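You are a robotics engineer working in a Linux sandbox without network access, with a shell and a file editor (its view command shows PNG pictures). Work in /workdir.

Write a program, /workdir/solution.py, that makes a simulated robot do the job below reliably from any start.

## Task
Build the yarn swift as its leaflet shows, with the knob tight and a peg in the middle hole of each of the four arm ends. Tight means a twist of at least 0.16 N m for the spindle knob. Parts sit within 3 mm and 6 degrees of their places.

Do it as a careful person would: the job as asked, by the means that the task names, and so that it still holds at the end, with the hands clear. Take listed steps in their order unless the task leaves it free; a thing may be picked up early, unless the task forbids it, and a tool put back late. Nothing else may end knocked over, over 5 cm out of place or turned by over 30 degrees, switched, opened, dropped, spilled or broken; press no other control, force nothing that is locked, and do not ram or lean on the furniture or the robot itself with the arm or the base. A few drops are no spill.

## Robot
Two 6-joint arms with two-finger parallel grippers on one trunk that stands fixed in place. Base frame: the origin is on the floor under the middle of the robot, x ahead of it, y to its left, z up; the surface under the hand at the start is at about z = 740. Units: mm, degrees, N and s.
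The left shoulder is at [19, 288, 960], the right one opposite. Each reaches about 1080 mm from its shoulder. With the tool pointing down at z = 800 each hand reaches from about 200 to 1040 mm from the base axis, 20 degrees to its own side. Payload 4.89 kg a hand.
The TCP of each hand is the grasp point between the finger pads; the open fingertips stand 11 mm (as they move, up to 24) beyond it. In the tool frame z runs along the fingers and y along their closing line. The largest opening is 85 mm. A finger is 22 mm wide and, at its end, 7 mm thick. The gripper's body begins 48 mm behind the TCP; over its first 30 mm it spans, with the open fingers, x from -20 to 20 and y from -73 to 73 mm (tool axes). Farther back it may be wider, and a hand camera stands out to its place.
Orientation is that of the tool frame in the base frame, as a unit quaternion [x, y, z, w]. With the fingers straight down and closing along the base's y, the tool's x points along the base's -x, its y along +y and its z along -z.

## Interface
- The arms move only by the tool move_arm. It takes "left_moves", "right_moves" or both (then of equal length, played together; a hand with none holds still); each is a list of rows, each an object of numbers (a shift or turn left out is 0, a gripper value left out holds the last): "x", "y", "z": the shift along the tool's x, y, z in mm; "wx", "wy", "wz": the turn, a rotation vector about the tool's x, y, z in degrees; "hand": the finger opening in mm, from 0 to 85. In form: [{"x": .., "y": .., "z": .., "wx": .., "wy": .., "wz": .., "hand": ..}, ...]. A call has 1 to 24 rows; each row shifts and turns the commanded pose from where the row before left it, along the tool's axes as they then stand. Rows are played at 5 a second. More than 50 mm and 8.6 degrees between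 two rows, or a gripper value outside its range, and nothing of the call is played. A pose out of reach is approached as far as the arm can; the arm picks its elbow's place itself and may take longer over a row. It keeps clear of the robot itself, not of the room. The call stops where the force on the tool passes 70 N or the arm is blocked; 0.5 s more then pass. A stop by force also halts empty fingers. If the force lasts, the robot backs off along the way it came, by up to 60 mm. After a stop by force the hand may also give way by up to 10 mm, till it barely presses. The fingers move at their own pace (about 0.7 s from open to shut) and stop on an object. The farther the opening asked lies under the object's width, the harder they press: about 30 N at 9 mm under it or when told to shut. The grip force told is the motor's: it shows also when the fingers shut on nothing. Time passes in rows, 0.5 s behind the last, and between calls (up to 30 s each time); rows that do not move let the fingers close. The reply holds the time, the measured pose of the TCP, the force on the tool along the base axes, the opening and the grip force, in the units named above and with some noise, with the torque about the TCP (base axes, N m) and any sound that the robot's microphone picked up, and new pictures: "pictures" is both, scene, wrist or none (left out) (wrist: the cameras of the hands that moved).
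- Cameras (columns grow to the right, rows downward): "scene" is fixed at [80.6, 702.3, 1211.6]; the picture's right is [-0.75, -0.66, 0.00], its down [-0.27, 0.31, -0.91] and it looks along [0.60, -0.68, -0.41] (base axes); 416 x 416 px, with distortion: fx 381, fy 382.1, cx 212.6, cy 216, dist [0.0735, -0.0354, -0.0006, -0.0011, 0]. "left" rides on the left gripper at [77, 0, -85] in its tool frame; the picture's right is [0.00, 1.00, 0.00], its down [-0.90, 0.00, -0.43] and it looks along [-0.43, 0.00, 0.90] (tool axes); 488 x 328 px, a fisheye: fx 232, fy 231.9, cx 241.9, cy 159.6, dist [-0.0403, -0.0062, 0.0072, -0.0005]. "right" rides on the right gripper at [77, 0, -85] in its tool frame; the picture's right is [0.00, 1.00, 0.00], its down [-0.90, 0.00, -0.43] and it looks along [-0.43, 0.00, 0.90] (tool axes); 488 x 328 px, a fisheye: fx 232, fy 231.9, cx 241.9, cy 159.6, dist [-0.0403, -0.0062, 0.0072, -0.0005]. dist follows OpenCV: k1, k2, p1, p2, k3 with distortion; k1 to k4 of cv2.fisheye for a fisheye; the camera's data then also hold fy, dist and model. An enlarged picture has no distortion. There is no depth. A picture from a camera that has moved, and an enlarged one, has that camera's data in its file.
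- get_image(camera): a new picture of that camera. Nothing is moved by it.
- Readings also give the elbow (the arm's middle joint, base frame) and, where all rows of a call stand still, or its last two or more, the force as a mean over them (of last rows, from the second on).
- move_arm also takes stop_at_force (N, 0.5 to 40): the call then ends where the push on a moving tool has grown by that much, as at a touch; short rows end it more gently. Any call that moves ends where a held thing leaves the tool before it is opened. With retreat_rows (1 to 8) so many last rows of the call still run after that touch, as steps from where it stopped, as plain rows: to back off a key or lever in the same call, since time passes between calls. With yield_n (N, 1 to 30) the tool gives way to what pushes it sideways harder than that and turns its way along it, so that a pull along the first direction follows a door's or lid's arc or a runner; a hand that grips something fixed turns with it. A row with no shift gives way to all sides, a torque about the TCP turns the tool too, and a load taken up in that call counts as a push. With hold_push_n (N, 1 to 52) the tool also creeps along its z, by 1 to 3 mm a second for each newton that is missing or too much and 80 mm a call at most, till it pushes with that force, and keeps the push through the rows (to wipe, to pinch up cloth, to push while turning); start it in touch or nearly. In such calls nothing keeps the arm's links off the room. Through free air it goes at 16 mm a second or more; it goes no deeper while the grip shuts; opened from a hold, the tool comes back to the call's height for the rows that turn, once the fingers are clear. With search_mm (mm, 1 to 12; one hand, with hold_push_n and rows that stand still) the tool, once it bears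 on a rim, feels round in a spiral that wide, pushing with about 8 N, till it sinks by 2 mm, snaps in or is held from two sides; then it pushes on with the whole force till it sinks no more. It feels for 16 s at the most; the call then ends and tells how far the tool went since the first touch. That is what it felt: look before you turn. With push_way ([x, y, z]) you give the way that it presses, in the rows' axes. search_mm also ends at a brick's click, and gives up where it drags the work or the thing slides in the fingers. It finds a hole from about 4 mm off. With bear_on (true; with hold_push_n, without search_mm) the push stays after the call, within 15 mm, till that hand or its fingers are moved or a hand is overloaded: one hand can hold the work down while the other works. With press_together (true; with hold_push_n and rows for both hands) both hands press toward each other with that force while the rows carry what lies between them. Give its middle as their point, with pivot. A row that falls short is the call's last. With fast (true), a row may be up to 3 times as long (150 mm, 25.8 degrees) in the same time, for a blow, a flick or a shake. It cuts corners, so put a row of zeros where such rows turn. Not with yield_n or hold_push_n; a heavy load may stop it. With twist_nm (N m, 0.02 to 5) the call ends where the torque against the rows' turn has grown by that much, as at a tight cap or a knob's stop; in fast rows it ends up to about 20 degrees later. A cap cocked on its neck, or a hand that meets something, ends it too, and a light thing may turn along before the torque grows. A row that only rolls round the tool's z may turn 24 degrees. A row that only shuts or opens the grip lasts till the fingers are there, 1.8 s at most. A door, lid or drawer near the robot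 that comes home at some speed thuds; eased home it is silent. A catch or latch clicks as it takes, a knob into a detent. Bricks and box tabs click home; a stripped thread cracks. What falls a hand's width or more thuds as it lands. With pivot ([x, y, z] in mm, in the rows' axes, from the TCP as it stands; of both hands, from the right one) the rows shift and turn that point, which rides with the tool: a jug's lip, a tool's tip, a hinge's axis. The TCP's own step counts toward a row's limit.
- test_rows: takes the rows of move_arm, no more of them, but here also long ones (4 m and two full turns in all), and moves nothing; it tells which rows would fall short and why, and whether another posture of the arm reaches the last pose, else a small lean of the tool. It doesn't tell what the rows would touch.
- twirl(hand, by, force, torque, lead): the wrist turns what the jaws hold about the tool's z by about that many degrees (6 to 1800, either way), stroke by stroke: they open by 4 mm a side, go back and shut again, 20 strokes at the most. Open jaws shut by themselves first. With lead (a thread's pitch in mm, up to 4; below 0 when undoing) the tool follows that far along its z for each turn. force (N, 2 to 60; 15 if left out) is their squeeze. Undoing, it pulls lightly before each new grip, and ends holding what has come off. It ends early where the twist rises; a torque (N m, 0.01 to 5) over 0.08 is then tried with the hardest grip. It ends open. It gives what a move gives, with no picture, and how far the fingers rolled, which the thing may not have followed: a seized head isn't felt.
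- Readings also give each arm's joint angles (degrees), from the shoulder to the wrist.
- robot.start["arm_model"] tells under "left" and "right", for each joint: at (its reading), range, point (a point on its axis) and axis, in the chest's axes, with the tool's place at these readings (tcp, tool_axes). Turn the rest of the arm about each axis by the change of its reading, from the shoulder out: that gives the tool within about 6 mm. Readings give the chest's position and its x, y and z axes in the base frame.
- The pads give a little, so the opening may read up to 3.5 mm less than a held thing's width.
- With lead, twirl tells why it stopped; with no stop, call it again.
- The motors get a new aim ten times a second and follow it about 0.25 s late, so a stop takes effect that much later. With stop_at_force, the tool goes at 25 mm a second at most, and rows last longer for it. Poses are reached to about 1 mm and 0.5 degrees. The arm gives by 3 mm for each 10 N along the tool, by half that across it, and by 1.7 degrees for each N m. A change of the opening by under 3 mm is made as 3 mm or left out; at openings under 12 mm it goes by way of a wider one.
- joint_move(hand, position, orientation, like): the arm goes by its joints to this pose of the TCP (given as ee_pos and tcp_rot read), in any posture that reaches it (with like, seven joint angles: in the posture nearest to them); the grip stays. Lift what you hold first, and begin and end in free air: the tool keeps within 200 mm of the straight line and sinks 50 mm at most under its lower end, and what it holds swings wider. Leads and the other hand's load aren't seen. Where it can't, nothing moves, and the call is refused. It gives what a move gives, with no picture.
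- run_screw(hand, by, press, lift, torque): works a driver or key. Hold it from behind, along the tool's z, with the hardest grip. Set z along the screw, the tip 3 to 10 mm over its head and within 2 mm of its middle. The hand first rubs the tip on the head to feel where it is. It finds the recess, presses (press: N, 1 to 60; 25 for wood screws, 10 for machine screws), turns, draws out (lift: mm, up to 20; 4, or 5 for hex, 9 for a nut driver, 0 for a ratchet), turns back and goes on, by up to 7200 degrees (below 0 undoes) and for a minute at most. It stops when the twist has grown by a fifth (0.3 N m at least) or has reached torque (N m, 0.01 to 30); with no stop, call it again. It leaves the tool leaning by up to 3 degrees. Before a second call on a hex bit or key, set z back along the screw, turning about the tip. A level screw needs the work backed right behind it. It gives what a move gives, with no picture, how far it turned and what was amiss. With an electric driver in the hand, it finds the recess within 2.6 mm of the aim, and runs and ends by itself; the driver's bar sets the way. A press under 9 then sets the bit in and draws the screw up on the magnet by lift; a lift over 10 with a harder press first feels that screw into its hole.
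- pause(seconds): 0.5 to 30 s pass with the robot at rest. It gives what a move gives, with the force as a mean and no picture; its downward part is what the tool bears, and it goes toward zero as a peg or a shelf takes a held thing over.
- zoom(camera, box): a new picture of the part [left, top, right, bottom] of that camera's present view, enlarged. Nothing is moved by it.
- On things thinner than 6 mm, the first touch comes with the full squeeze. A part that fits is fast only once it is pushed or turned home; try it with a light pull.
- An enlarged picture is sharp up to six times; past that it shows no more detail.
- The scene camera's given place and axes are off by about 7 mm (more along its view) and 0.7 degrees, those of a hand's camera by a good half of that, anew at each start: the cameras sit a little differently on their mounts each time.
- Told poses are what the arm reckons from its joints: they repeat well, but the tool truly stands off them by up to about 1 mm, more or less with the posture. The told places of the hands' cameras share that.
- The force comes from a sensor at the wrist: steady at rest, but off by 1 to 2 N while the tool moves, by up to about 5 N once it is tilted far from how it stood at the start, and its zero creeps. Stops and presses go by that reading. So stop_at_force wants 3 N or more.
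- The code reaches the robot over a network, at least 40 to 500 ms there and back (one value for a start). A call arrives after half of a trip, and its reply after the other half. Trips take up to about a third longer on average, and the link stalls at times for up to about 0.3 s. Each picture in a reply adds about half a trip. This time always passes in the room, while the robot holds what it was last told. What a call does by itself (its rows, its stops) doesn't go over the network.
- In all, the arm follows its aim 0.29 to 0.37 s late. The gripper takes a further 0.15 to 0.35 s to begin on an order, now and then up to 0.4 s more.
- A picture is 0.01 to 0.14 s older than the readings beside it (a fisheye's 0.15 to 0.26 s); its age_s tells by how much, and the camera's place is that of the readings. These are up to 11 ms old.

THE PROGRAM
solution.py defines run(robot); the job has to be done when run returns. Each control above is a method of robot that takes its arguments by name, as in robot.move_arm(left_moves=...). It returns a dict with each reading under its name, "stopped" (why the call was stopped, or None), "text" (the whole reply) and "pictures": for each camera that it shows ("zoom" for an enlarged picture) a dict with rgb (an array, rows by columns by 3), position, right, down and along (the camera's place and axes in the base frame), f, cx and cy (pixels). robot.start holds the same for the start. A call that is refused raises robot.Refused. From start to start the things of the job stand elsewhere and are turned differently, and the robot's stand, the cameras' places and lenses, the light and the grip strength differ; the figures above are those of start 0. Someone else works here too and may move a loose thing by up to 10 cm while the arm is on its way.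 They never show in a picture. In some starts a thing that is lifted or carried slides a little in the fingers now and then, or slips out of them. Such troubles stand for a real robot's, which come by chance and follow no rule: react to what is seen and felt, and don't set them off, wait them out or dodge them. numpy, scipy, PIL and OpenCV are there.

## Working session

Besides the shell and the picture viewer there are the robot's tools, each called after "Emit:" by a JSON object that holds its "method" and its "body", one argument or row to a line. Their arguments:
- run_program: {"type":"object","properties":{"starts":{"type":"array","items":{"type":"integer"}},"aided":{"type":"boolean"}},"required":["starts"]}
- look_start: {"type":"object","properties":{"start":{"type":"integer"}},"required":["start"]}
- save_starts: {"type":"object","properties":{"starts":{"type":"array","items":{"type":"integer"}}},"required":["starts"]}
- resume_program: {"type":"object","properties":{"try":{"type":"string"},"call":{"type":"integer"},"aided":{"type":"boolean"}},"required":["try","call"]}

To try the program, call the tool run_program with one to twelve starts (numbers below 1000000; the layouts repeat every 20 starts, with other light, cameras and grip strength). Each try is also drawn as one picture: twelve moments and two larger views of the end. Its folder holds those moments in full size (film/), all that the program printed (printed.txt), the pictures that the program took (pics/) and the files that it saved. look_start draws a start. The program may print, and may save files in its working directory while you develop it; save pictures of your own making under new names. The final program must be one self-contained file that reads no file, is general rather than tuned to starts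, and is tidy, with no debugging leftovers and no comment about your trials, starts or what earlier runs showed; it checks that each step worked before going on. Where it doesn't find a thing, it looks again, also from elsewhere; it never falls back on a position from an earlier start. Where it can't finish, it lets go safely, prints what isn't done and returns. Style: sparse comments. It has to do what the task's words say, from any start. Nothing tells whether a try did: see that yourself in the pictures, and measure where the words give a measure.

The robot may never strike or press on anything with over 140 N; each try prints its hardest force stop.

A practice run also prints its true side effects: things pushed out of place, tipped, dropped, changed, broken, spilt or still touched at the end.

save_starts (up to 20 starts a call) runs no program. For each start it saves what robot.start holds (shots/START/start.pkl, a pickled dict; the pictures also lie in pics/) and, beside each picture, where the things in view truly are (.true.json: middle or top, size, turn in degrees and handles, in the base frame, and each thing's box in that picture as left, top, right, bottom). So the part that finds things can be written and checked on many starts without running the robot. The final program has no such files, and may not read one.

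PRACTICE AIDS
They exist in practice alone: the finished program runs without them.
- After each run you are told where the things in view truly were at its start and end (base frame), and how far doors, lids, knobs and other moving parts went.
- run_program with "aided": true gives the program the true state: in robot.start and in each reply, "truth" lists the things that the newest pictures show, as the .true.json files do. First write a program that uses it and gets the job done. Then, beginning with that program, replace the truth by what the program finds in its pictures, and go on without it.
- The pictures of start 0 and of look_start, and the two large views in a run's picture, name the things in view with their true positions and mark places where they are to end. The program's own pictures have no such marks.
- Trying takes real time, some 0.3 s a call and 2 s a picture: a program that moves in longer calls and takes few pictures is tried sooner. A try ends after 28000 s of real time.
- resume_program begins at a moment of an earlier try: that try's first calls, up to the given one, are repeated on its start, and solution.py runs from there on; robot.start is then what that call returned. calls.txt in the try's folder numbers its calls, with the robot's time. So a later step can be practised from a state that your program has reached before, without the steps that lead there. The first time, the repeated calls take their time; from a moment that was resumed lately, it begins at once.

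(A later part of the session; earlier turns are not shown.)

```bash
cd /workdir && cat src/f_bench.py
```

```text
# ---------------------------------------------------------------- ways to handle the parts

HOVER, LIFT = 80, 34
Way = namedtuple('Way', 'cost hand thing grip goal')


@cache
def grips(kind, fallen=False):
    """Tool poses to take a part at, in its own frame, and a cost for each."""
    height = {'spindle foot': 39, 'collar': 19, 'knob': 18, 'peg': 67}.get(kind)
    if fallen:
        ways = [(height - 3, 0, 0, lean, 32.5 - WIDTHS[kind] / 2, 0) for lean in (-55, -45, -35, 35, 45, 55)]
    elif height:
        yaws, leans = [0] if kind in ROUND else range(0, 180, 15), [0] if kind == 'peg' else (0, -22, 22)
        ways = [(height, yaw, 0, lean, 12, abs(lean) / 8) for lean in leans for yaw in yaws]
    else:
        # bars are taken beside their hole
        ways = [(16 + abs(lean) / 8, 0, 24 + 0.4 * WIDTHS[kind] + more, lean, 12, more / 10 + abs(lean) / 8)
                for more, lean in ((0, 0), (18, 0), (0, -20), (20, 20))]
    poses = [level(0, 0, z, yaw) @ DOWN @ shift(-beside) @ turn(Y, lean) @ shift(z=-depth) for z, yaw, beside, lean, depth, _ in ways]
    return np.array(poses), np.array(ways)[:, -1]


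def alike(kind, pose):
    """The poses that are the same for this part."""
    return [pose @ turn(Z, yaw) for yaw in range(0, 360, 15 if Thing(kind, pose).upright else 180)]


def on_side(kind):
    """A round part lying along x, about its middle."""
    return shift(z=WIDTHS[kind] / 2) @ turn(Y, 90) @ shift(z=-SHAPES[kind].high[2] / 2)


def dropped(guess):
    """How a part that was dropped may lie at this place: on its side, or with an end propped up."""
    kind, pose = guess.kind, guess.pose
    if kind in ROUND:
        return [guess.at(pose @ turn(Z, yaw) @ on_side(kind)) for yaw in range(0, 360, 180 if kind == 'peg' else 20)]
    return [guess.at(pose @ shift(z=12) @ turn(Y, lean)) for lean in (-4, 4)]


def footprint(kind):
    x, y, _ = SHAPES[kind].high
    if kind in ROUND:
        return ring(12) * x + 8 * Z
    return lattice(np.linspace(-x, x, int(x / 7)), (-y, y)).reshape(-1, 3) + 8 * Z


def room(kind, poses, stage):
    """For a part lying at these poses in the swift's frame: its gap, and its hand's, to the swift's first parts."""
    zones = [rod(62, -99, 99)]
    for earlier in ORDER[:stage]:
        x, y, _ = np.abs(apply(SEATS[earlier], SHAPES[earlier].high))
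        zones.append(block(-x, x, -y, y, -99, 99))
    built = [Thing('zone', shift(), Shape(zones))]
    fingers = apply(grips(kind)[0][0], lattice(np.linspace(-20, 20, 3), np.linspace(-66, 66, 7)).reshape(-1, 3))
    for_hand = [clearance(apply(turn(Z, yaw), fingers), poses, built) for yaw in (range(0, 180, 30) if kind in ROUND else (0, 180))]
    return np.minimum(clearance(footprint(kind), poses, built), np.max(for_hand, 0))


# ---------------------------------------------------------------- what lies where

class Bench:
    """Keeps track of the things, and moves the hands between them."""

    def __init__(self, robot):
        self.robot = robot
        self.hands = [Hand(robot, 'left'), Hand(robot, 'right')]
        self.mat = self.base = None
        self.loose, self.built, self.filled = [], [], []
        self.spin = 0.0

    def hole(self, end):
        """The mouth of the middle hole in one of the arm ends 0 to 3; the even ones are the pale arm's."""
        return self.base @ turn(Z, self.spin + 90 * end) @ shift(145, 0, 64)

    def stand_places(self):
        return [self.part('stand').pose @ shift(x, y, 16 - TENON) for x, y in product((-30, 30), repeat=2)]

    def seat(self, kind):
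        return self.base @ turn(Z, self.spin if 'arm' in kind else 0) @ SEATS[kind]

    def peg_in(self, end):
        return Thing('peg', self.hole(end) @ shift(z=-TENON))

    def empty(self):
        return [end for end in range(4) if end not in self.filled]

    def swift(self):
        return [Thing(kind, self.seat(kind)) for kind in self.built] + [self.peg_in(end) for end in self.filled]

    def part(self, kind):
        return next((thing for thing in self.loose if thing.kind == kind), None)

    def take_off(self, part):
        self.loose = [thing for thing in self.loose if thing.kind != part.kind or norm(thing.place - part.place) > 25]

    def things(self, but=None):
        rest = copy(self)
        if but:
            rest.take_off(but)
        return rest.loose + self.swift() + [Thing('behind', self.mat)]

    def fixtures(self):
        return [thing for thing in self.things() if thing.kind not in SEATS]

    def nearest(self, place):
        return min(self.hands, key=lambda hand: norm(hand.pose[:3, 3] - place))

    def routes(self, start, goal):
        """Lists of stops between two poses, the most direct first."""
        yield [start, goal]
        low, high = sorted((start[2, 3], goal[2, 3]))
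        for height in [*np.arange(high, 1120, 15), *np.arange(high - 30, low, -30)]:
            up, over = (shift(z=height - T[2, 3]) @ T for T in (start, goal))
            way = over[:3, 3] - up[:3, 3]
            for bend in ([], [shift(*way) @ up], [shift(*-way) @ over]):
                yield [start] * int(height < start[2, 3]) + [up, *bend, over] + [goal] * int(height < goal[2, 3])

    def route(self, hand, goal, opening=None):
        """A low way to a pose that is clear of everything: its margin, and its stops or None."""
        points = gripper(round(max(hand.width, opening or 0))).surface
        points = np.r_[points, hand.held.surface] if hand.held else points
        best, route = 3, None
        for stops in self.routes(hand.aim, goal):
            poses = stops[:1] + [T for a, b in zip(stops, stops[1:]) for T in hand.line(a, b, 12)]
            merit = min(12, REACH + 17 - hand.posture(poses)[0].max())
            if merit > best + 0.5 and (merit := min(merit, clearance(points, poses, self.things()).min())) > best + 0.5:
                best, route = merit, stops
            if best > 11.5:
                break
        return best, route

    def travel(self, hand, goal, opening=None):
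        if opening and opening < hand.width - 8:
            hand.grip(opening)
        margin, route = self.route(hand, goal, opening)
        if route is None:
            raise Trouble(f'no clear way for the {hand.side} hand')
        note('travel', hand.side, margin, route[0][2, 3], len(route)) if margin < 11.5 else None  #dev
        stops = [b for a, b in zip([hand.aim, *route], route) if not np.allclose(a, b) and not np.allclose(b, goal)]
        hand.move(*stops, goal, step=22 if hand.held else 45, opening=opening, settle=2)

    def rest(self, hand):
        goal = self.mat @ level(-150, 430 * hand.sign, 270) @ DOWN
        if norm((hand.pose - goal)[:3, 3]) > 30:
            self.travel(hand, goal)

    def give_way_to(self, hand):
        self.rest(self.hands[1 - self.hands.index(hand)])


class Lookout(Bench):
    """Finds and measures the things."""

    def find_mat(self):
        views = [View(picture) for picture in self.robot.start['pictures'].values()]
        for spread in (200, 320, None):
            found = next(candidates('mat', views, shift(680, 0, MAT_Z), (450, 800), np.arange(-15, 16, 1.5), 6), None)
            note('mat', found and (say(found[0].pose), found[1]))  #dev
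            if found and found[1] > 0.28:
                self.mat = found[0].pose
                return
            if spread is None:
                raise Trouble('the mat with the parts was not found')
            for hand in self.hands:
                hand.move(level(620, spread * hand.sign, 1100) @ DOWN, settle=2)
            views = [hand.look() for hand in self.hands]

    def survey(self, wanted):
        """Finds the wanted things anew, and looks from other places for what is missing."""
        missing, known = list(wanted), self.loose
        self.loose = [thing for thing in known if thing.kind not in wanted]
        for x, y, z, yaw in ((-40, 210, 300, 0), (40, 170, 260, 0), (-50, 300, 230, -25), (-20, 150, 280, 40)):
            for hand in self.hands:
                self.travel(hand, self.mat @ level(x, y * hand.sign, z, yaw * hand.sign) @ DOWN, None if hand.held else 85)
            views = [hand.look() for hand in self.hands]
            if 'stand' in missing:
                found = next(candidates('mat', views, self.mat, (230, 470), np.arange(-2, 2.1, 0.5)), None)
                self.mat = found[0].pose if found else self.mat
            missing = [kind for kind in missing if not self.find(kind, views)]
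            if not missing:
                return
        self.loose += [thing for thing in known if thing.kind in missing]
        raise Trouble('not found: ' + ', '.join(missing))

    def find(self, kind, views):
        if kind == 'swift':
            return self.find_swift(views)
        if kind == 'peg':
            return self.find_pegs(views)
        if self.built and [kind] == ORDER[len(self.built):][:1] and self.find_on_spindle(self.nearest(self.base[:3, 3]), kind):
            return True
        thing = self.spot(kind, views, self.things())
        self.loose += [thing] * bool(thing)
        return bool(thing)

    def guesses(self, kind, views, others, height):
        """The likeliest places for a thing at this height: as first seen, as fitted, and the nearest hand."""
        ranked = []
        taken = [thing for thing in others if height == 0 and thing.place[2] < MAT_Z + 5]
        found = candidates(kind, views, self.mat @ shift(z=height), (225, 465), np.arange(0, 180, 3))
        free = ((guess, score) for guess, score in islice(found, 40) if all(t.gap(guess.place + 5 * Z) > 8 for t in taken))
        for guess, score in islice(free, 6 if kind in ROUND else 3):
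            eye = min(views, key=lambda view: norm(view.eye - guess.place))
            thing, share = fit(guess, [eye], (10, 10, 0, 0, 0, 3), others)
            ranked.append((score + share * (1 if kind in ('collar', 'knob') else 0.3), guess, thing, self.hands[views.index(eye)]))
        return [entry[1:] for entry in sorted(ranked, key=lambda entry: -entry[0])[:3]]

    def spot(self, kind, views, others, height=0):
        """Searches the mat for a thing, and confirms it in an enlarged picture. A dropped part may lie on another."""
        best, merit = None, 0.55
        adrift = kind == 'peg' or (kind in WIDTHS and kind not in self.built and self.base is not None)
        for guess, thing, hand in (g for z in ((0, 17) if adrift else (height,)) for g in self.guesses(kind, views, others, z)):
            view = hand.zoom(dropped(guess)[0].surface if kind == 'peg' else thing.surface)
            thing, share = (None, 0) if kind == 'peg' else fit(thing, [view], thing.play(4, 0 if hand.calibrated else 9), others)
            if share < 0.8 and adrift:
                awry, better = best_of(fit(t, [view], t.play(12), others) for t in dropped(guess))
                note('awry', kind, say(awry.pose), better, off(awry))  #dev
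                if better > max(share + 0.1, 0.74):
                    thing, share = awry, better
            note('spot', kind, hand.side, say(thing.pose), share, off(thing)) if thing else None  #dev
            if share > merit and ('foot' not in kind or self.sees(hand, Thing('spindle', thing.pose), others) == (kind == 'spindle foot')):
                best, merit = thing, share
            if merit > (0.8 if adrift else 0.55):
                break
        return best

    def sees(self, hand, thing, others, tip=0):
        """Whether a slender thing stands at about this pose."""
        share = fit(thing, [hand.zoom(thing.surface)], (2 + tip, 2 + tip, 2 * tip, tip, tip, 0), others)[1]
        note('sees', thing.kind, share)  #dev
        return share > 0.42

    def find_on_spindle(self, hand, kind):
        """Looks for the next part on the spindle. Seated, it counts as built; caught higher up, as loose."""
        seat, others = self.seat(kind), self.things()
        guesses = [Thing(kind, shift(z=height) @ seat) for height in (4, max(60 - SEATS[kind][2, 3], 8))]
        views = self.close_ups(hand, guesses[0])
        found, share = best_of(fit(t, views, (1.5, 1.5, 9, 1.5, 1.5, 0 if t.upright else 4), others) for t in guesses)
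        note('on spindle', kind, say(inv(seat) @ found.pose), share, off(found))  #dev
        if share < 0.5:
            return False
        if found.place[2] < seat[2, 3] + (12 if kind == 'knob' else 4):
            self.built.append(kind)
        else:
            self.loose.append(found)
        return True

    def find_pegs(self, views):
        """Pegs stand in their stand or in the arms, unless one has fallen."""
        def missing():
            return 4 - sum(thing.kind == 'peg' for thing in self.things() + [hand.held for hand in self.hands if hand.held])

        if not self.part('stand'):
            return False
        self.loose = [thing for thing in self.loose if thing.kind != 'peg']
        hand = self.nearest(self.part('stand').place)
        for pose in sorted(self.stand_places(), key=lambda T: norm((T - hand.pose @ hand.camera)[:3, 3])):
            if missing() and self.sees(hand, Thing('peg', pose), self.things()):
                self.loose.append(Thing('peg', pose))
        for end in self.empty() if 'knob' in self.built else ():
            if missing() and self.sees(self.nearest(self.hole(end)[:3, 3]), self.peg_in(end), self.things(), 3):
                self.filled.append(end)
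        while missing() and (peg := self.spot('peg', views, self.things())):
            self.loose.append(peg)
        return not missing()

    def find_swift(self, views):
        feet, arms = self.feet(), self.arms()
        others = self.loose + [Thing('behind', self.mat)]
        found = top = self.spot((arms or feet).kind, views, others, 48 if arms else 0)
        if not top:
            return False
        if arms:
            view = self.nearest(top.place).zoom(apply(shift(*top.place), ring(8) * 130 - 40 * Z))
            tries = [feet.at(level(*top.place[:2], MAT_Z, yaw)) for yaw in range(0, 90, 6)]
            found, share = best_of(fit(thing, [view], (2, 2, 0, 0, 0, 4), [top, *others]) for thing in tries)
            note('feet', say(found.pose), share, off(found))  #dev
            if share < 0.35:
                return False
        before = yaw_of(self.base)
        self.base = level(*top.place[:2], MAT_Z, before + wrap(yaw_of(found.pose) - before, 90 if feet.kind == 'feet' else 180))
        if arms:
            self.spin = wrap(self.spin + wrap(yaw_of(top.pose) - yaw_of(self.arms().pose), 90 if top.kind == 'arms' else 180))
        return True

    def feet(self):
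        return Thing('feet' if 'cross foot' in self.built else 'spindle foot', self.base)

    def arms(self):
        if 'dark arm' in self.built:
            return Thing('arms', self.seat('dark arm'))
        return Thing('pale arm', self.seat('pale arm')) if 'pale arm' in self.built else None

    def close_ups(self, hand, thing, middle=0):
        """An enlarged picture of a thing, and of a long one's middle as well."""
        points, out = thing.surface, norm(thing.shape.surface[:, :2] - [middle, 0])
        return [hand.zoom(points[out < radius]) for radius in ((140,) if thing.kind in ROUND else (140, 36))]

    def look_twice(self, hand, goal, thing, middle=0):
        """Goes to a pose by way of one beside it, where the load hides less, with close-ups from both."""
        sides = [goal @ shift(y=y) for y in (-45, 45)]
        beside = max(sides, key=lambda T: self.route(hand, T)[0] - norm((T - hand.aim)[:3, 3]) / 200)
        views = []
        for stop in (beside, goal):
            self.travel(hand, stop)
            views += self.close_ups(hand, thing, middle)
        return views

    def inspect(self, thing, views, spread, others, least=0.5):
        """Measures a thing where it is expected."""
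        found, share = fit(thing, views, spread, others)
        note('see', thing.kind, say(inv(thing.pose) @ found.pose), share, off(found))  #dev
        if share < least:
            raise Trouble(f'the {thing.kind} is not where it should be')
        return found

    def top(self):
        return self.arms() or self.feet()

    def locate(self, views, play=4):
        """Measures where the swift stands and how its arms are turned."""
        if arms := self.arms():
            tip = 3 if self.filled else 1
            found = self.inspect(arms, views, (5, 5, 1, tip, tip, play), [t for t in self.things() if 'arm' not in t.kind])
            self.follow_arm(arms, found)
        spread = (0.3, 0.3, 1, 0, 0, play) if arms else (6, 6, 0.5, 0, 0, play)
        found = self.inspect(self.feet(), views, spread, [t for t in self.things() if 'foot' not in t.kind], 0.3 if arms else 0.5)
        self.spin = wrap(self.spin - wrap(yaw_of(found.pose) - yaw_of(self.base))) if arms else 0.0
        self.base = level(*found.place[:2], MAT_Z, yaw_of(found.pose))

    def follow_arm(self, expected, found):
        self.spin = wrap(self.spin + wrap(yaw_of(found.pose) - yaw_of(expected.pose)))
        self.base = shift(*(found.place - expected.place)[:2]) @ self.base

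    def measure_load(self, hand, swing=5):
        """Measures how the held part sits between the fingers. Mostly it can only have sunk or swung."""
        load = hand.load
        views = self.close_ups(hand, load)
        for view in views:
            view.blinds = view.blinds[:1]
        pads = level(*apply(hand.pose, 12 * Z), np.degrees(np.arctan2(hand.pose[0, 1], -hand.pose[1, 1])))
        found, share = fit(load, views, (0, 0.7, 14 if load.kind == 'peg' else 5, 0.7, swing, 0.7), [], pads)
        note('load', load.kind, say(inv(load.pose) @ found.pose), share, off(found))  #dev
        if share < 0.65:
            again, better = fit(load, views, (10, 1, 15, 1, 20, 3), [], pads)
            note('load again', say(inv(load.pose) @ again.pose), better, off(again))  #dev
            if better > share + 0.12:
                found, share = again, better
        if share > 0.4:
            hand.held = found.at(inv(hand.pose) @ found.pose)
        return share > 0.4

    def calibrate(self, hand):
        arm = self.part('pale arm')
        arm = arm.at(level(*arm.place[:2], MAT_Z, yaw_of(arm.pose)))
        end = np.sign(arm.pose[1, 0]) * hand.sign
        holes = np.array([(end * x, 0, 16) for x in ARM_HOLES[-3:]], float)
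        self.give_way_to(hand)
        views = []
        for yaw, back in ((-90, (70, 40, 162)), (0, (70, -40, 162)), (90, (70, 40, 162)),
                          (90, (30, 0, 75)), (0, (30, 0, 75)), (-90, (30, 0, 75))):
            self.travel(hand, level(*apply(arm.pose, holes[1]), yaw) @ DOWN @ shift(*-np.array(back)))
            views.append(hand.zoom(apply(arm.pose, holes), 20))
        mount = calibrate_mount(views, arm, holes)
        if mount is None:
            raise Trouble(f'the {hand.side} camera could not be calibrated')
        hand.mount, hand.calibrated = mount, True


class Planner(Lookout):
    """Chooses places, hands and grips."""

    def __init__(self, robot):
        super().__init__(robot)
        self.random, self.variety = np.random.default_rng(0), 0

    def choose(self, thing, goals, others, hands=None):
        """The cheapest way to move a part to one of the goals, or None. After setbacks other ways get a chance."""
        starts, (poses, costs) = alike(thing.kind, thing.pose), grips(thing.kind, thing.fallen)
        ends, count = np.array([*starts, *goals])[:, None] @ poses, len(starts)
        fingers = gripper(WIDTHS[thing.kind] + 14).surface
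        gaps = clearance(fingers, ends, others)
        lowest = (ends[..., 2, :3] @ fingers.T).min(-1) + ends[..., 2, 3]
        ways = []
        for hand in hands or self.hands:
            stretch, roll = hand.posture(shift(z=HOVER) @ ends)
            cost = np.maximum(12 - gaps, 0) / 4 + np.maximum(stretch - 750, 0) / 40 + (roll / 150)**2
            cost += self.random.random(cost.shape) * self.variety
            cost[(gaps < 2.5) | (lowest < MAT_Z + 1) | (stretch > REACH) | (np.abs(roll) > ROLL)] = np.inf
            cost = costs + (cost + stretch / 800)[:count, None] + cost[count:] + np.abs(roll[:count, None] - roll[count:]) / 300
            start, goal, grip = np.unravel_index(cost.argmin(), cost.shape)
            if cost.min() < np.inf:
                ways.append(Way(cost.min(), hand, thing.at(starts[start]), poses[grip], goals[goal]))
        return min(ways, key=lambda way: way.cost, default=None)

    def spare_spots(self, thing):
        """Free places, the best first, where a part is out of the way and can be fetched again."""
        kind, others = thing.kind, self.things(but=thing)
        if kind == 'peg':
            yield from (T for T in self.stand_places() if all(norm(other.place - T[:3, 3]) > 15 for other in others))
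            return
        yaws = [0] if kind in ROUND else range(0, 180, 15)
        places = lattice(np.linspace(-156, 156, 53), np.linspace(-390, 390, 53)).reshape(-1, 3)
        poses = np.tile([turn(Z, yaw) for yaw in yaws], (len(places), 1, 1))
        poses[:, :3, 3] = places.repeat(len(yaws), 0)
        extent = np.abs(poses[:, :2, 3]) + np.abs(poses[:, :2, :2]) @ SHAPES[kind].high[:2]
        poses = self.mat @ poses[(extent < ((155, 395) if kind in ROUND else (173, 442))).all(1)]
        gaps = clearance(footprint(kind), poses, others)
        poses, gaps = poses[gaps > 7], gaps[gaps > 7]
        if kind in ORDER[1:]:
            gaps = np.minimum(gaps, room(kind, inv(self.base) @ poses, ORDER.index(kind)))
        stretch = np.min([hand.posture(poses @ shift(z=110) @ DOWN)[0] for hand in self.hands], 0)
        cost = norm(poses[:, :3, 3] - thing.place) / 150 + np.maximum(24 - gaps, 0) / 4 + np.maximum(stretch - 700, 0) / 30
        for i in [i for i in np.argsort(cost) if gaps[i] > 7][:60:4]:
            if self.choose(thing.at(poses[i]), alike(kind, self.seat(kind)), self.fixtures()):
                yield poses[i]

    def way_aside(self, thing):
        for spot in self.spare_spots(thing):
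            if not np.allclose(np.abs(inv(spot) @ thing.pose)[:2], np.eye(4)[:2], atol=[0.1, 0.1, 0.5, 12]):
                if way := self.choose(thing, alike(thing.kind, spot), self.things(but=thing)):
                    return way
        return None

    def next_move(self):
        """The way to move the next part of the leaflet, or else one that has to make way or to be stood up."""
        thing, *later = (self.part(kind) for kind in ORDER[len(self.built):])
        for other in later:
            if other.fallen or room(other.kind, [inv(self.base) @ other.pose], len(self.built) + 1)[0] < 5:
                return self.way_aside(other)
        goals, others = alike(thing.kind, self.seat(thing.kind)), self.things(but=thing)
        if not thing.fallen and (way := self.choose(thing, goals, others)):
            return way
        for other in later:
            if not thing.fallen and self.choose(thing, goals, [t for t in others if t is not other]):
                return self.way_aside(other)
        return self.way_aside(thing)

    def rehearse(self, site, limit):
        """What it would cost to build the swift at this site."""
        trial = copy(self)
        trial.base, trial.built = site, []
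        total = 0
        while len(trial.built) < len(ORDER) and total < limit:
            way = trial.next_move()
            if way is None:
                return np.inf
            total += way.cost + 2
            trial.take_off(way.thing)
            if norm((way.goal - site)[:2, 3]) < 1:
                trial.built.append(way.thing.kind)
            else:
                trial.loose.append(way.thing.at(way.goal))
        return total

    def choose_site(self):
        """Where to set the spindle foot down: clear of the fixtures, within reach, and few parts have to make way."""
        places = lattice(np.arange(-30, 91, 5), np.arange(-150, 251, 10)).reshape(-1, 3)
        sites = self.mat @ np.array([shift(*place) for place in places])[:, None] @ [turn(Z, a) for a in range(0, 180, 5)]
        sites = sites.reshape(-1, 4, 4)
        feet = np.abs(apply(inv(self.mat), sites[:, None, :3, 3] + 130 * ring(4) @ sites[:, :3, :3].transpose(0, 2, 1)))
        arms = np.concatenate([apply(SEATS[kind], footprint(kind)) for kind in ('pale arm', 'dark arm')])
        gaps = clearance(arms, sites, self.fixtures())
        good = (gaps > 12) & (feet[..., 0].max(1) < 160)
        sites, cost = sites[good], np.maximum(25 - gaps[good], 0) / 15
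        for stage, kind in enumerate(ORDER):
            if stage:
                gaps = room(kind, inv(sites) @ self.part(kind).pose, stage)
                cost += np.where(gaps < 8, 5, np.maximum(25 - gaps, 0) / 12)
            stretch = np.min([np.maximum(hand.posture(sites @ shift(z=120) @ DOWN)[0],
                                         hand.posture(shift(*self.part(kind).place + 90 * Z) @ DOWN)[0] - 25)
                              for hand in self.hands], 0)
            cost += np.maximum(stretch - 740, 0) / 50
        best, site = 50 + 20 * self.variety, None
        for attempt in range(30):
            i = cost.argmin()
            total = self.rehearse(sites[i], best - cost[i]) + cost[i]
            if total < best:
                best, site = total, sites[i]
            if site is not None and attempt >= 5:
                break
            cost[np.abs(sites - sites[i])[:, :2].reshape(-1, 8) @ [100, 0, 0, 1, 100, 0, 0, 1] < 45] = np.inf
        if site is None:
            raise Trouble('no room for the swift on the mat')
        note('site', say(inv(self.mat) @ site), best)  #dev
        return site

    def turning_site(self, hand):
        """The nearest place where the arms turn all round, and where this hand and the pegs' hand reach."""
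        hubs = apply(self.mat, lattice(np.arange(-30, 60, 5), np.arange(-200, 201, 5)).reshape(-1, 3))
        poses = np.array([shift(*hub) for hub in hubs])
        gaps = clearance(ring(120) * 201 + 45 * Z, poses, self.fixtures())
        other = min(self.hands, key=lambda hand: hand.posture(self.part('stand').pose @ DOWN)[0])
        arc = [turn(Z, angle * -other.sign) @ shift(145, 0, 155) @ DOWN for angle in range(135, 300, 20)]
        stretch = np.maximum(other.posture(poses[:, None] @ arc)[0].max(1), hand.posture(poses @ shift(z=130) @ DOWN)[0])
        cost = np.maximum(28 - gaps, 0) / 8 + np.maximum(stretch - 720, 0) / 30 + norm(hubs - self.base[:3, 3]) / 200
        cost[(gaps < 12) | (stretch > REACH)] = np.inf
        if cost.min() == np.inf:
            raise Trouble('no room for the arms to turn')
        note('turning site', apply(inv(self.mat), hubs[cost.argmin()]), gaps[cost.argmin()], stretch[cost.argmin()])  #dev
        return hubs[cost.argmin()]

    def peg_ways(self, spin):
        """For each empty arm end, with the arms turned so, the best way to bring a peg there."""
        trial = copy(self)
        trial.spin, ways = spin, {}
        for end in self.empty():
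            goals = [trial.hole(end) @ level(0, 0, -TENON, yaw) for yaw in (0, 180)]
            found = [trial.choose(peg, goals, trial.things(but=peg)) for peg in self.loose if peg.kind == 'peg' and peg.upright]
            if any(found):
                ways[end] = min(filter(None, found), key=lambda way: way.cost)
        return ways
```

```bash
cd /workdir && cat src/c_shapes.py src/d_fit.py src/e_find.py
```

```text
# ---------------------------------------------------------------- shapes (origin at the bottom middle, x along a bar)

FAR = 30.0


def stroke(a, b, piece=16.0):
    """A straight edge, cut into pieces of five points."""
    count = int(np.ceil(norm(np.subtract(b, a)) / piece))
    along = (np.arange(count)[:, None] + np.linspace(0.15, 0.85, 5)) / count
    return a + along[..., None] * np.subtract(b, a)


def circle(x, z, radius):
    count = 12 if radius < 10 else 20
    return ring(5 * count).reshape(count, 5, 3) * radius + [x, 0, z]


def corner_gap(a, b):
    return np.sqrt(np.maximum(a, 0)**2 + np.maximum(b, 0)**2) + np.minimum(np.maximum(a, b), 0)


class Shape:
    """Solids for clearance and sight lines, and edges to look for in pictures."""

    def __init__(self, solids, edges=(), profile=()):
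        self.solids = np.array(solids, float)
        self.edges, self.profile = list(edges), profile
        self.low = (self.solids[:, :3] - self.solids[:, 3:6]).min(0)
        self.high = (self.solids[:, :3] + self.solids[:, 3:6]).max(0)

    def gap(self, x, y, z):
        """Signed distance of each point, up to FAR."""
        (x0, y0, z0), (x1, y1, z1) = self.low - FAR, self.high + FAR
        near = (x > x0) & (x < x1) & (y > y0) & (y < y1) & (z > z0) & (z < z1)
        x, y, z, least = x[near], y[near], z[near], FAR
        for mx, my, mz, hx, hy, hz, corner in self.solids:
            side = corner_gap(np.abs(x - mx) - hx + corner, np.abs(y - my) - hy + corner) - corner
            least = np.minimum(least, corner_gap(side, np.abs(z - mz) - hz))
        gap = np.full(near.shape, FAR)
        gap[near] = least
        return gap

    def outline(self, eye):
        edges = list(self.edges)
        toward = unit(eye * [1, 1, 0])
        for (r0, z0), (r1, z1) in zip(self.profile, self.profile[1:]):
            cos = (r0 + (r1 - r0) * (eye[2] - z0) / (z1 - z0 + 1e-9)) / max(norm(eye[:2]), 1e-9)
            for sign in (-1, 1) if abs(cos) < 0.9 and z1 - z0 > 3 else ():
                d = cos * toward + sign * np.sqrt(1 - cos**2) * np.cross(Z, toward)
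                edges.append(stroke(r0 * d + z0 * Z, r1 * d + z1 * Z, 8.0))
        return np.concatenate(edges) if edges else np.zeros((0, 5, 3))

    @cached_property
    def surface(self):
        points = []
        for *middle, hx, hy, hz, corner in self.solids:
            x, y, z = (np.linspace(-h, h, int(h / 7) + 2) for h in (hx, hy, hz))
            if corner:
                points += [middle + p * corner + h * Z for p in ring(12 if corner < 20 else 20) for h in z]
            else:
                points += [np.add(middle, p) for p in product(x, y, z) if (np.abs(p) == (hx, hy, hz)).any()]
        return np.array(points)


def block(x0, x1, y0, y1, z0, z1):
    return [(x0 + x1) / 2, (y0 + y1) / 2, (z0 + z1) / 2, (x1 - x0) / 2, (y1 - y0) / 2, (z1 - z0) / 2, 0]


def rod(radius, z0, z1):
    return [0, 0, (z0 + z1) / 2, radius, radius, (z1 - z0) / 2, radius]


def rods(profile):
    return [rod(min(r0, r1), z0, z1) for (r0, z0), (r1, z1) in zip(profile, profile[1:]) if z1 > z0]


def prism(section, width):
    """Edges of a body with this section in x and z."""
    edges = []
    for (x0, z0), (x1, z1) in zip(section, section[1:] + section[:1]):
        edges.append(stroke((x0, -width / 2, z0), (x0, width / 2, z0)))
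        edges += [stroke((x0, y, z0), (x1, y, z1)) for y in (-width / 2, width / 2) if z0 == z1]
    return edges


def bar(length, width, height, notch_up, holes, post=()):
    a, b, mid = length / 2, width / 2, height / 2
    flat, cut = (0, height) if notch_up else (height, 0)
    n = b + 0.2
    section = [(-a, flat), (a, flat), (a, cut), (n, cut), (n, mid), (-n, mid), (-n, cut), (-a, cut)]
    solids = [block(-a, -n, -b, b, 0, height), block(n, a, -b, b, 0, height), block(-a, a, -b, b, *sorted((flat, mid)))]
    rims = [circle(x, mid if notch_up and x == 0 else height, HOLE) for x in holes]
    return Shape(solids + rods(post), prism(section, width) + rims, post)


def turned(profile, rims=()):
    return Shape(rods(profile), [circle(0, z, r) for r, z in rims], profile)


def crossed(a, b):
    """Two bars as one shape, the second along y."""
    return Shape([*a.solids, *b.solids[:, [1, 0, 2, 4, 3, 5, 6]]], a.edges + [e[..., [1, 0, 2]] for e in b.edges], a.profile)


HOLE, TENON, TIP = 4.25, 14, 78
ARM_HOLES = (-180, -145, -110, 0, 110, 145, 180)
SPINDLE = [(4, 9), (4, 65), (3, 65), (3, 78)]
SHAPES = {
    'spindle foot': bar(260, 40, 18, True, (), SPINDLE),
    'cross foot': bar(260, 40, 18, False, (0,)),
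    'collar': turned([(16, 0), (16, 30)], [(16, 0.3), (15.8, 30), (4.15, 30)]),
    'pale arm': bar(400, 30, 16, True, ARM_HOLES),
    'dark arm': bar(400, 30, 16, False, ARM_HOLES),
    'knob': turned([(9, 0), (9, 5), (15, 7), (16, 19), (13, 26)], [(13, 26)]),
    'peg': turned([(4, 0), (4, 14), (7.5, 14), (7.5, 102), (9.5, 107), (9.5, 111), (6, 115)], [(4, 1), (7.5, 14), (9.5, 111)]),
    'spindle': turned(SPINDLE),
    'hole': Shape([block(-9, 9, -9, 9, -9, 0)], [circle(0, 0, HOLE)]),
    'stand': Shape([block(-50, 50, -50, 50, 0, 16)], prism([(-50, 0), (50, 0), (50, 16), (-50, 16)], 100)),
    # the room behind the mat, where the leaflet leans
    'behind': Shape([block(214, 600, -600, 600, -20, 67), block(270, 600, -600, 600, 0, 150), block(325, 600, -600, 600, 0, 260)]),
}
SHAPES['feet'] = crossed(SHAPES['spindle foot'], SHAPES['cross foot'])
SHAPES['arms'] = crossed(SHAPES['dark arm'], SHAPES['pale arm'])
ROUND = ('collar', 'knob', 'peg')
WIDTHS = {'spindle foot': 8, 'cross foot': 40, 'collar': 32, 'pale arm': 30, 'dark arm': 30, 'knob': 32, 'peg': 16}

# the parts in the leaflet's order, each at its place on the spindle foot
SEATS = {'spindle foot': shift(), 'cross foot': turn(Z, 90), 'collar': shift(z=18), 'pale arm': shift(z=48),
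         'dark arm': level(0, 0, 48, 90), 'knob': shift(z=66)}
ORDER = list(SEATS)


class Thing:
    def __init__(self, kind, pose, shape=None):
        self.kind, self.pose, self.shape = kind, pose, shape or SHAPES.get(kind)
        self.place = pose[:3, 3]
        self.upright = kind in ROUND and lean_of(pose) < 45
        self.fallen = kind in ROUND and not self.upright
        self.axes = shift(*apply(pose, self.shape.high * Z / 2)) if self.fallen else pose

    @property
    def surface(self):
        return apply(self.pose, self.shape.surface)

    def at(self, pose):
        return Thing(self.kind, pose, self.shape)

    def play(self, mm, height=0):
        """The spread for a fit, if it may have slid by so much. A bar that is not on the mat may have tipped, too."""
        if self.kind in ROUND:
            return mm, mm, height, 0, 0, self.fallen * 60 * mm / self.shape.high[2]
        tip = mm / 2 * (self.place[2] > MAT_Z + 1)
        return mm, mm, height + tip, tip, tip, mm / 3

    def gap(self, points):
        return self.shape.gap(*np.moveaxis(apply(inv(self.pose), points), -1, 0))


def clearance(points, poses, things):
    """For each pose, the least gap between these points, carried along with it, and the things."""
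    poses, gaps = np.reshape(poses, (-1, 4, 4)), np.full(np.shape(poses)[:-2], FAR)
    columns, radius = np.c_[points, np.ones(len(points))].T, norm(points).max()
    for thing in things:
        local = inv(thing.pose) @ poses
        near = norm(local[:, :3, 3] - np.clip(local[:, :3, 3], thing.shape.low, thing.shape.high)) < radius + FAR
        found = thing.shape.gap(*(local[near, axis] @ columns for axis in range(3))).min(1)
        gaps.flat[near] = np.minimum(gaps.flat[near], found)
    return gaps


@cache
def gripper(opening):
    """The hand with its camera, in the tool frame."""
    w = opening / 2
    tip = 24 - 13 * (opening / 85)**3
    solids = [block(-20, 20, -62 - opening / 8, 62 + opening / 8, -100, -48), rod(40, -160, -86),
              rod(50, -290, -200), block(-57, 102, -19, 19, -120, -74)]
    for sign in (-1, 1):
        solids += [block(-11, 11, *sorted((sign * w, sign * (w + 11))), tip - 30, tip),
                   block(-15, 15, *sorted((sign * w, sign * (w + 26))), tip - 48, tip - 30),
                   block(-19, 19, *sorted((sign * (w + 2), sign * (w / 2 + 50))), -48, tip - 48)]
    return Shape(solids)


# ---------------------------------------------------------------- fitting a shape to pictures

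SCAN = 48


def hidden(view, points, things):
    rays = unit(view.eye - points)[:, None] * np.r_[1.5:20:1.5, 20:260:5][:, None]
    ahead = norm(rays) < norm(view.eye - points)[:, None] - 35
    covered = np.zeros(len(points), bool)
    for thing in things:
        covered |= ((thing.gap(points[:, None] + rays) < -0.15) & ahead).any(1)
    return covered


def edge_responses(view, thing, others, spread, axes):
    """For each visible piece of edge: the contrast across it, and how it moves in the picture with the pose."""
    points = apply(thing.pose, thing.shape.outline(apply(inv(thing.pose), view.eye)))
    uv = view.project(points)
    inside = view.shows(uv).all(1) & (norm(uv[:, 4] - uv[:, 0]) > 1)
    inside[inside] = ~hidden(view, points[inside, 2], [thing, *others, *view.blinds])
    middles, uv = points[inside, 2], uv[inside]
    if not len(uv):
        return np.zeros((0, 2 * SCAN + 1)), np.zeros((0, 6)), np.zeros(0)
    across = unit(np.gradient(uv, axis=1))[..., ::-1] * [1, -1]
    motion = np.stack([((view.project(apply(axes @ nudge(0.1 * d) @ inv(axes), middles)) - uv[:, 2]) * across[:, 2]).sum(1)
                       for d in np.eye(6)], 1) / 0.1
    step = max(0.25, np.percentile(np.abs(motion) @ spread, 90) / SCAN)
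    offsets = np.arange(-SCAN, SCAN + 1) * step
    scan = uv[:, :, None] + across[:, :, None] * offsets[:, None]
    colours = view.sample(scan).mean(1)
    blur = max(0.9 / step, 0.8)
    slope = gaussian_filter1d(colours, blur, axis=1, order=1) - gaussian_filter1d(colours, 4 * blur, axis=1, order=1)
    brightness = gaussian_filter1d(colours.mean(2), 6 * blur, axis=1) + 12
    scale = view.picture['f'] / norm(middles - view.eye)
    return norm(slope) * blur / brightness, motion / step, step / scale


def rough_step(response, motion, spread):
    """The change of pose, within the spread, that lays most edges on contrast."""
    random = np.random.default_rng(0)
    tries = random.uniform(-1, 1, (6000, 6)) * spread
    for scale in (0.08, 0.04, 0.015, 0.005):
        merit = gaussian_filter1d(response**2 / (response**2 + 0.08**2), 0.6 + 25 * scale, axis=1)
        index = np.clip(np.rint(tries @ motion.T).astype(int) + SCAN, 0, 2 * SCAN)
        score = merit[np.arange(len(merit)), index].mean(1) - 0.004 * ((tries / (spread + 1e-9))**2).sum(1)
        best = tries[np.argsort(-score)[:100]]
        tries = best.repeat(30, 0) + random.normal(0, scale, (3000, 6)) * spread
        tries = np.where(random.random(tries.shape) < 0.08, random.uniform(-1, 1, tries.shape) * spread, tries)
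    return best[0]


def fine_step(response, motion, pitch, spread, moved):
    """Least squares on the nearest contrast peaks. Also tells which pieces of edge were found."""
    offsets = np.arange(-SCAN, SCAN + 1)
    peaks = (response >= np.roll(response, 1, 1)) & (response > np.roll(response, -1, 1)) & (np.abs(offsets) < 20)
    index = np.argmax(peaks * np.sqrt(response) / (1 + (offsets / 8)**2), 1)
    a, b, c = (response[np.arange(len(index)), index + k] for k in (-1, 0, 1))
    found = offsets[index] + np.clip((a - c) / (2 * (a - 2 * b + c) - 1e-12), -1, 1)
    trust = b**2 / (b**2 + 0.04**2)
    change = np.zeros(6)
    for width in (6, 4, 3, 2):
        weight = trust / (1 + ((found - motion @ change) / width)**2)**2 / 9
        stiffness = 4 / (spread + 1e-6)**2
        change = np.linalg.solve(motion.T * weight @ motion + np.diag(stiffness), motion.T * weight @ found - stiffness * moved)
    return change, (np.abs(found - motion @ change) < np.maximum(4.5, 0.45 / pitch)) & (b > np.maximum(0.018, 2.5 * np.median(response, 1)))


def share_found(matched, motion):
    """The share of a bar's edges that was found. Edges across it have to be among them."""
    ways = unit(motion[:, :2])
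    weakest = eigvalsh(ways[matched].T @ ways[matched], ways.T @ ways + np.eye(2))[0]
    return min(matched.mean(), weakest + 0.1)


def fit(thing, views, spread, others=(), axes=None):
    """The thing moved so that its edges match the pictures, and the share of its edges found there.

    spread: how far it may be off, along and about the axes (its own, unless others are given).
    """
    spread, moved = np.array(spread, float), np.zeros(6)
    start, axes = thing.pose, thing.axes if axes is None else axes
    for reach in (1, 0.25, 0, 0):
        parts = [edge_responses(view, thing, others, spread * reach, axes @ nudge(moved)) for view in views]
        response, motion, pitch = (np.concatenate(p) for p in zip(*parts))
        if len(response) < 7:
            return thing.at(start), 0.0
        if reach:
            change = rough_step(response, motion, spread * reach)
        else:
            change, matched = fine_step(response, motion, pitch, spread, moved)
        moved += change
        thing = thing.at(axes @ nudge(moved) @ inv(axes) @ start)
    return thing, share_found(matched, motion) if thing.shape.high[0] > 40 else matched.mean()


def best_of(fits):
    return max(fits, key=lambda found: found[1])


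# ---------------------------------------------------------------- finding things

PALE, DARK, WHITE, BLACK, BLUE = (-0.35, 1.35, -1), (1, -1.6, 0.6), (-0.5, 0, 1), (-0.4, -0.4, -0.4), (-1, 0, 1)

# colour against the surroundings, length, width, heights of the near and of the far outline
LOOKS = {
    'mat': (BLUE, 340, 820, 0, 0), 'stand': (PALE, 100, 100, 0, 16), 'pale arm': (PALE, 400, 30, 0, 16),
    'dark arm': (DARK, 400, 30, 0, 16), 'spindle foot': (PALE, 260, 40, 0, 18), 'cross foot': (PALE, 260, 40, 0, 18),
    'collar': (WHITE, 32, 32, 0, 30), 'knob': (BLACK, 32, 32, 7, 20), 'peg': (PALE, 104, 15, 7, 9),
}
LOOKS['feet'], LOOKS['arms'] = LOOKS['spindle foot'], LOOKS['dark arm']


def candidates(kind, views, frame, half, yaws, cell=3.0):
    """Poses on the mat, the likeliest first, where the colour changes all round the thing's outline."""
    colour, length, width, *heights = LOOKS[kind]
    grid = apply(frame, lattice(*(np.arange(-h, h, cell) for h in half)))
    layers, weights = [], 1e-12
    for view, (sign, height) in product(views, zip((1, -1), heights)):
        uv = view.project(grid + height * Z)
        slope = np.stack(np.gradient(gaussian_filter(np.log(view.sample(uv) + 6) @ colour, 1.2)), -1)
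        weight = view.shows(uv) / norm(grid - view.eye)**2
        facing = sign * (view.eye - grid) @ frame[:3, :2]
        layers.append((np.float32(slope * (weight / (norm(slope) + 0.03))[..., None]), np.float32(facing)))
        weights = weights + weight / 2
    if kind in ('collar', 'knob'):
        sides, yaws = [(n, [n * length / 2]) for n in ring(24)], [0]
    else:
        sides = [(n, (n + np.cross(Z, n) * np.linspace(-0.9, 0.9, 12)[:, None]) * [length / 2, width / 2, 0]) for n in ring(4)]
    pad, (rows, columns) = int(max(length, width) / cell), grid.shape[:2]
    scores = []
    for R in (turn(Z, yaw) for yaw in yaws):
        marks = []
        for outward, rim in sides:
            outward = np.float32(apply(R, outward)[:2])
            inward = np.pad(np.float32(-sum((slope @ outward) * (facing @ outward > 0) for slope, facing in layers) / weights), pad)
            marks.append(sum(inward[i:i + rows, j:j + columns] for i, j, _ in np.rint(apply(R, rim) / cell).astype(int) + pad) / len(rim))
        marks = np.reshape(marks, (4, -1, rows, columns)).mean(1)
        scores.append(0.7 * marks.mean(0) + 0.3 * marks.min(0))
    best, way = np.max(scores, 0), np.argmax(scores, 0)
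    while best.max() > 0.15:
        spot = np.unravel_index(best.argmax(), best.shape)
        yield Thing(kind, level(*grid[spot], yaw_of(frame) + yaws[way[spot]])), best[spot]
        best[norm(grid - grid[spot]) < 25] = 0


def calibrate_mount(views, arm, holes):
    """The error of a camera's mount, from pictures of an arm's holes taken all round. None if they disagree."""
    sights = []
    for view in views:
        seen, _ = fit(arm, [view], (12, 12, 6, 0, 0, 2))
        for hole in holes:
            rim, share = fit(Thing('hole', seen.pose @ shift(*hole)), [view], (1, 1, 8, 0, 0, 0))
            if share > 0.6:
                sights.append((view, hole, view.project(rim.place), norm(rim.place - view.eye) / view.picture['f']))
    if len(sights) < 2.3 * len(views):
        return None

    def misses(guess):
        pose = arm.pose @ level(*guess[6:8], 0, guess[8])
        seen = [(view.correct(guess[:6]).project(apply(pose, hole)) - uv) * size for view, hole, uv, size in sights]
        return np.concatenate([*seen, guess[:6] * [0.02, 0.02, 0.02, 0.15, 0.15, 0.15]])
    best = least_squares(misses, np.zeros(9), loss='soft_l1', f_scale=0.1)
    note('mount', best.x, len(sights), best.fun.std())  #dev
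    return best.x[:6] if np.percentile(np.abs(best.fun), 90) < 0.4 else None
```

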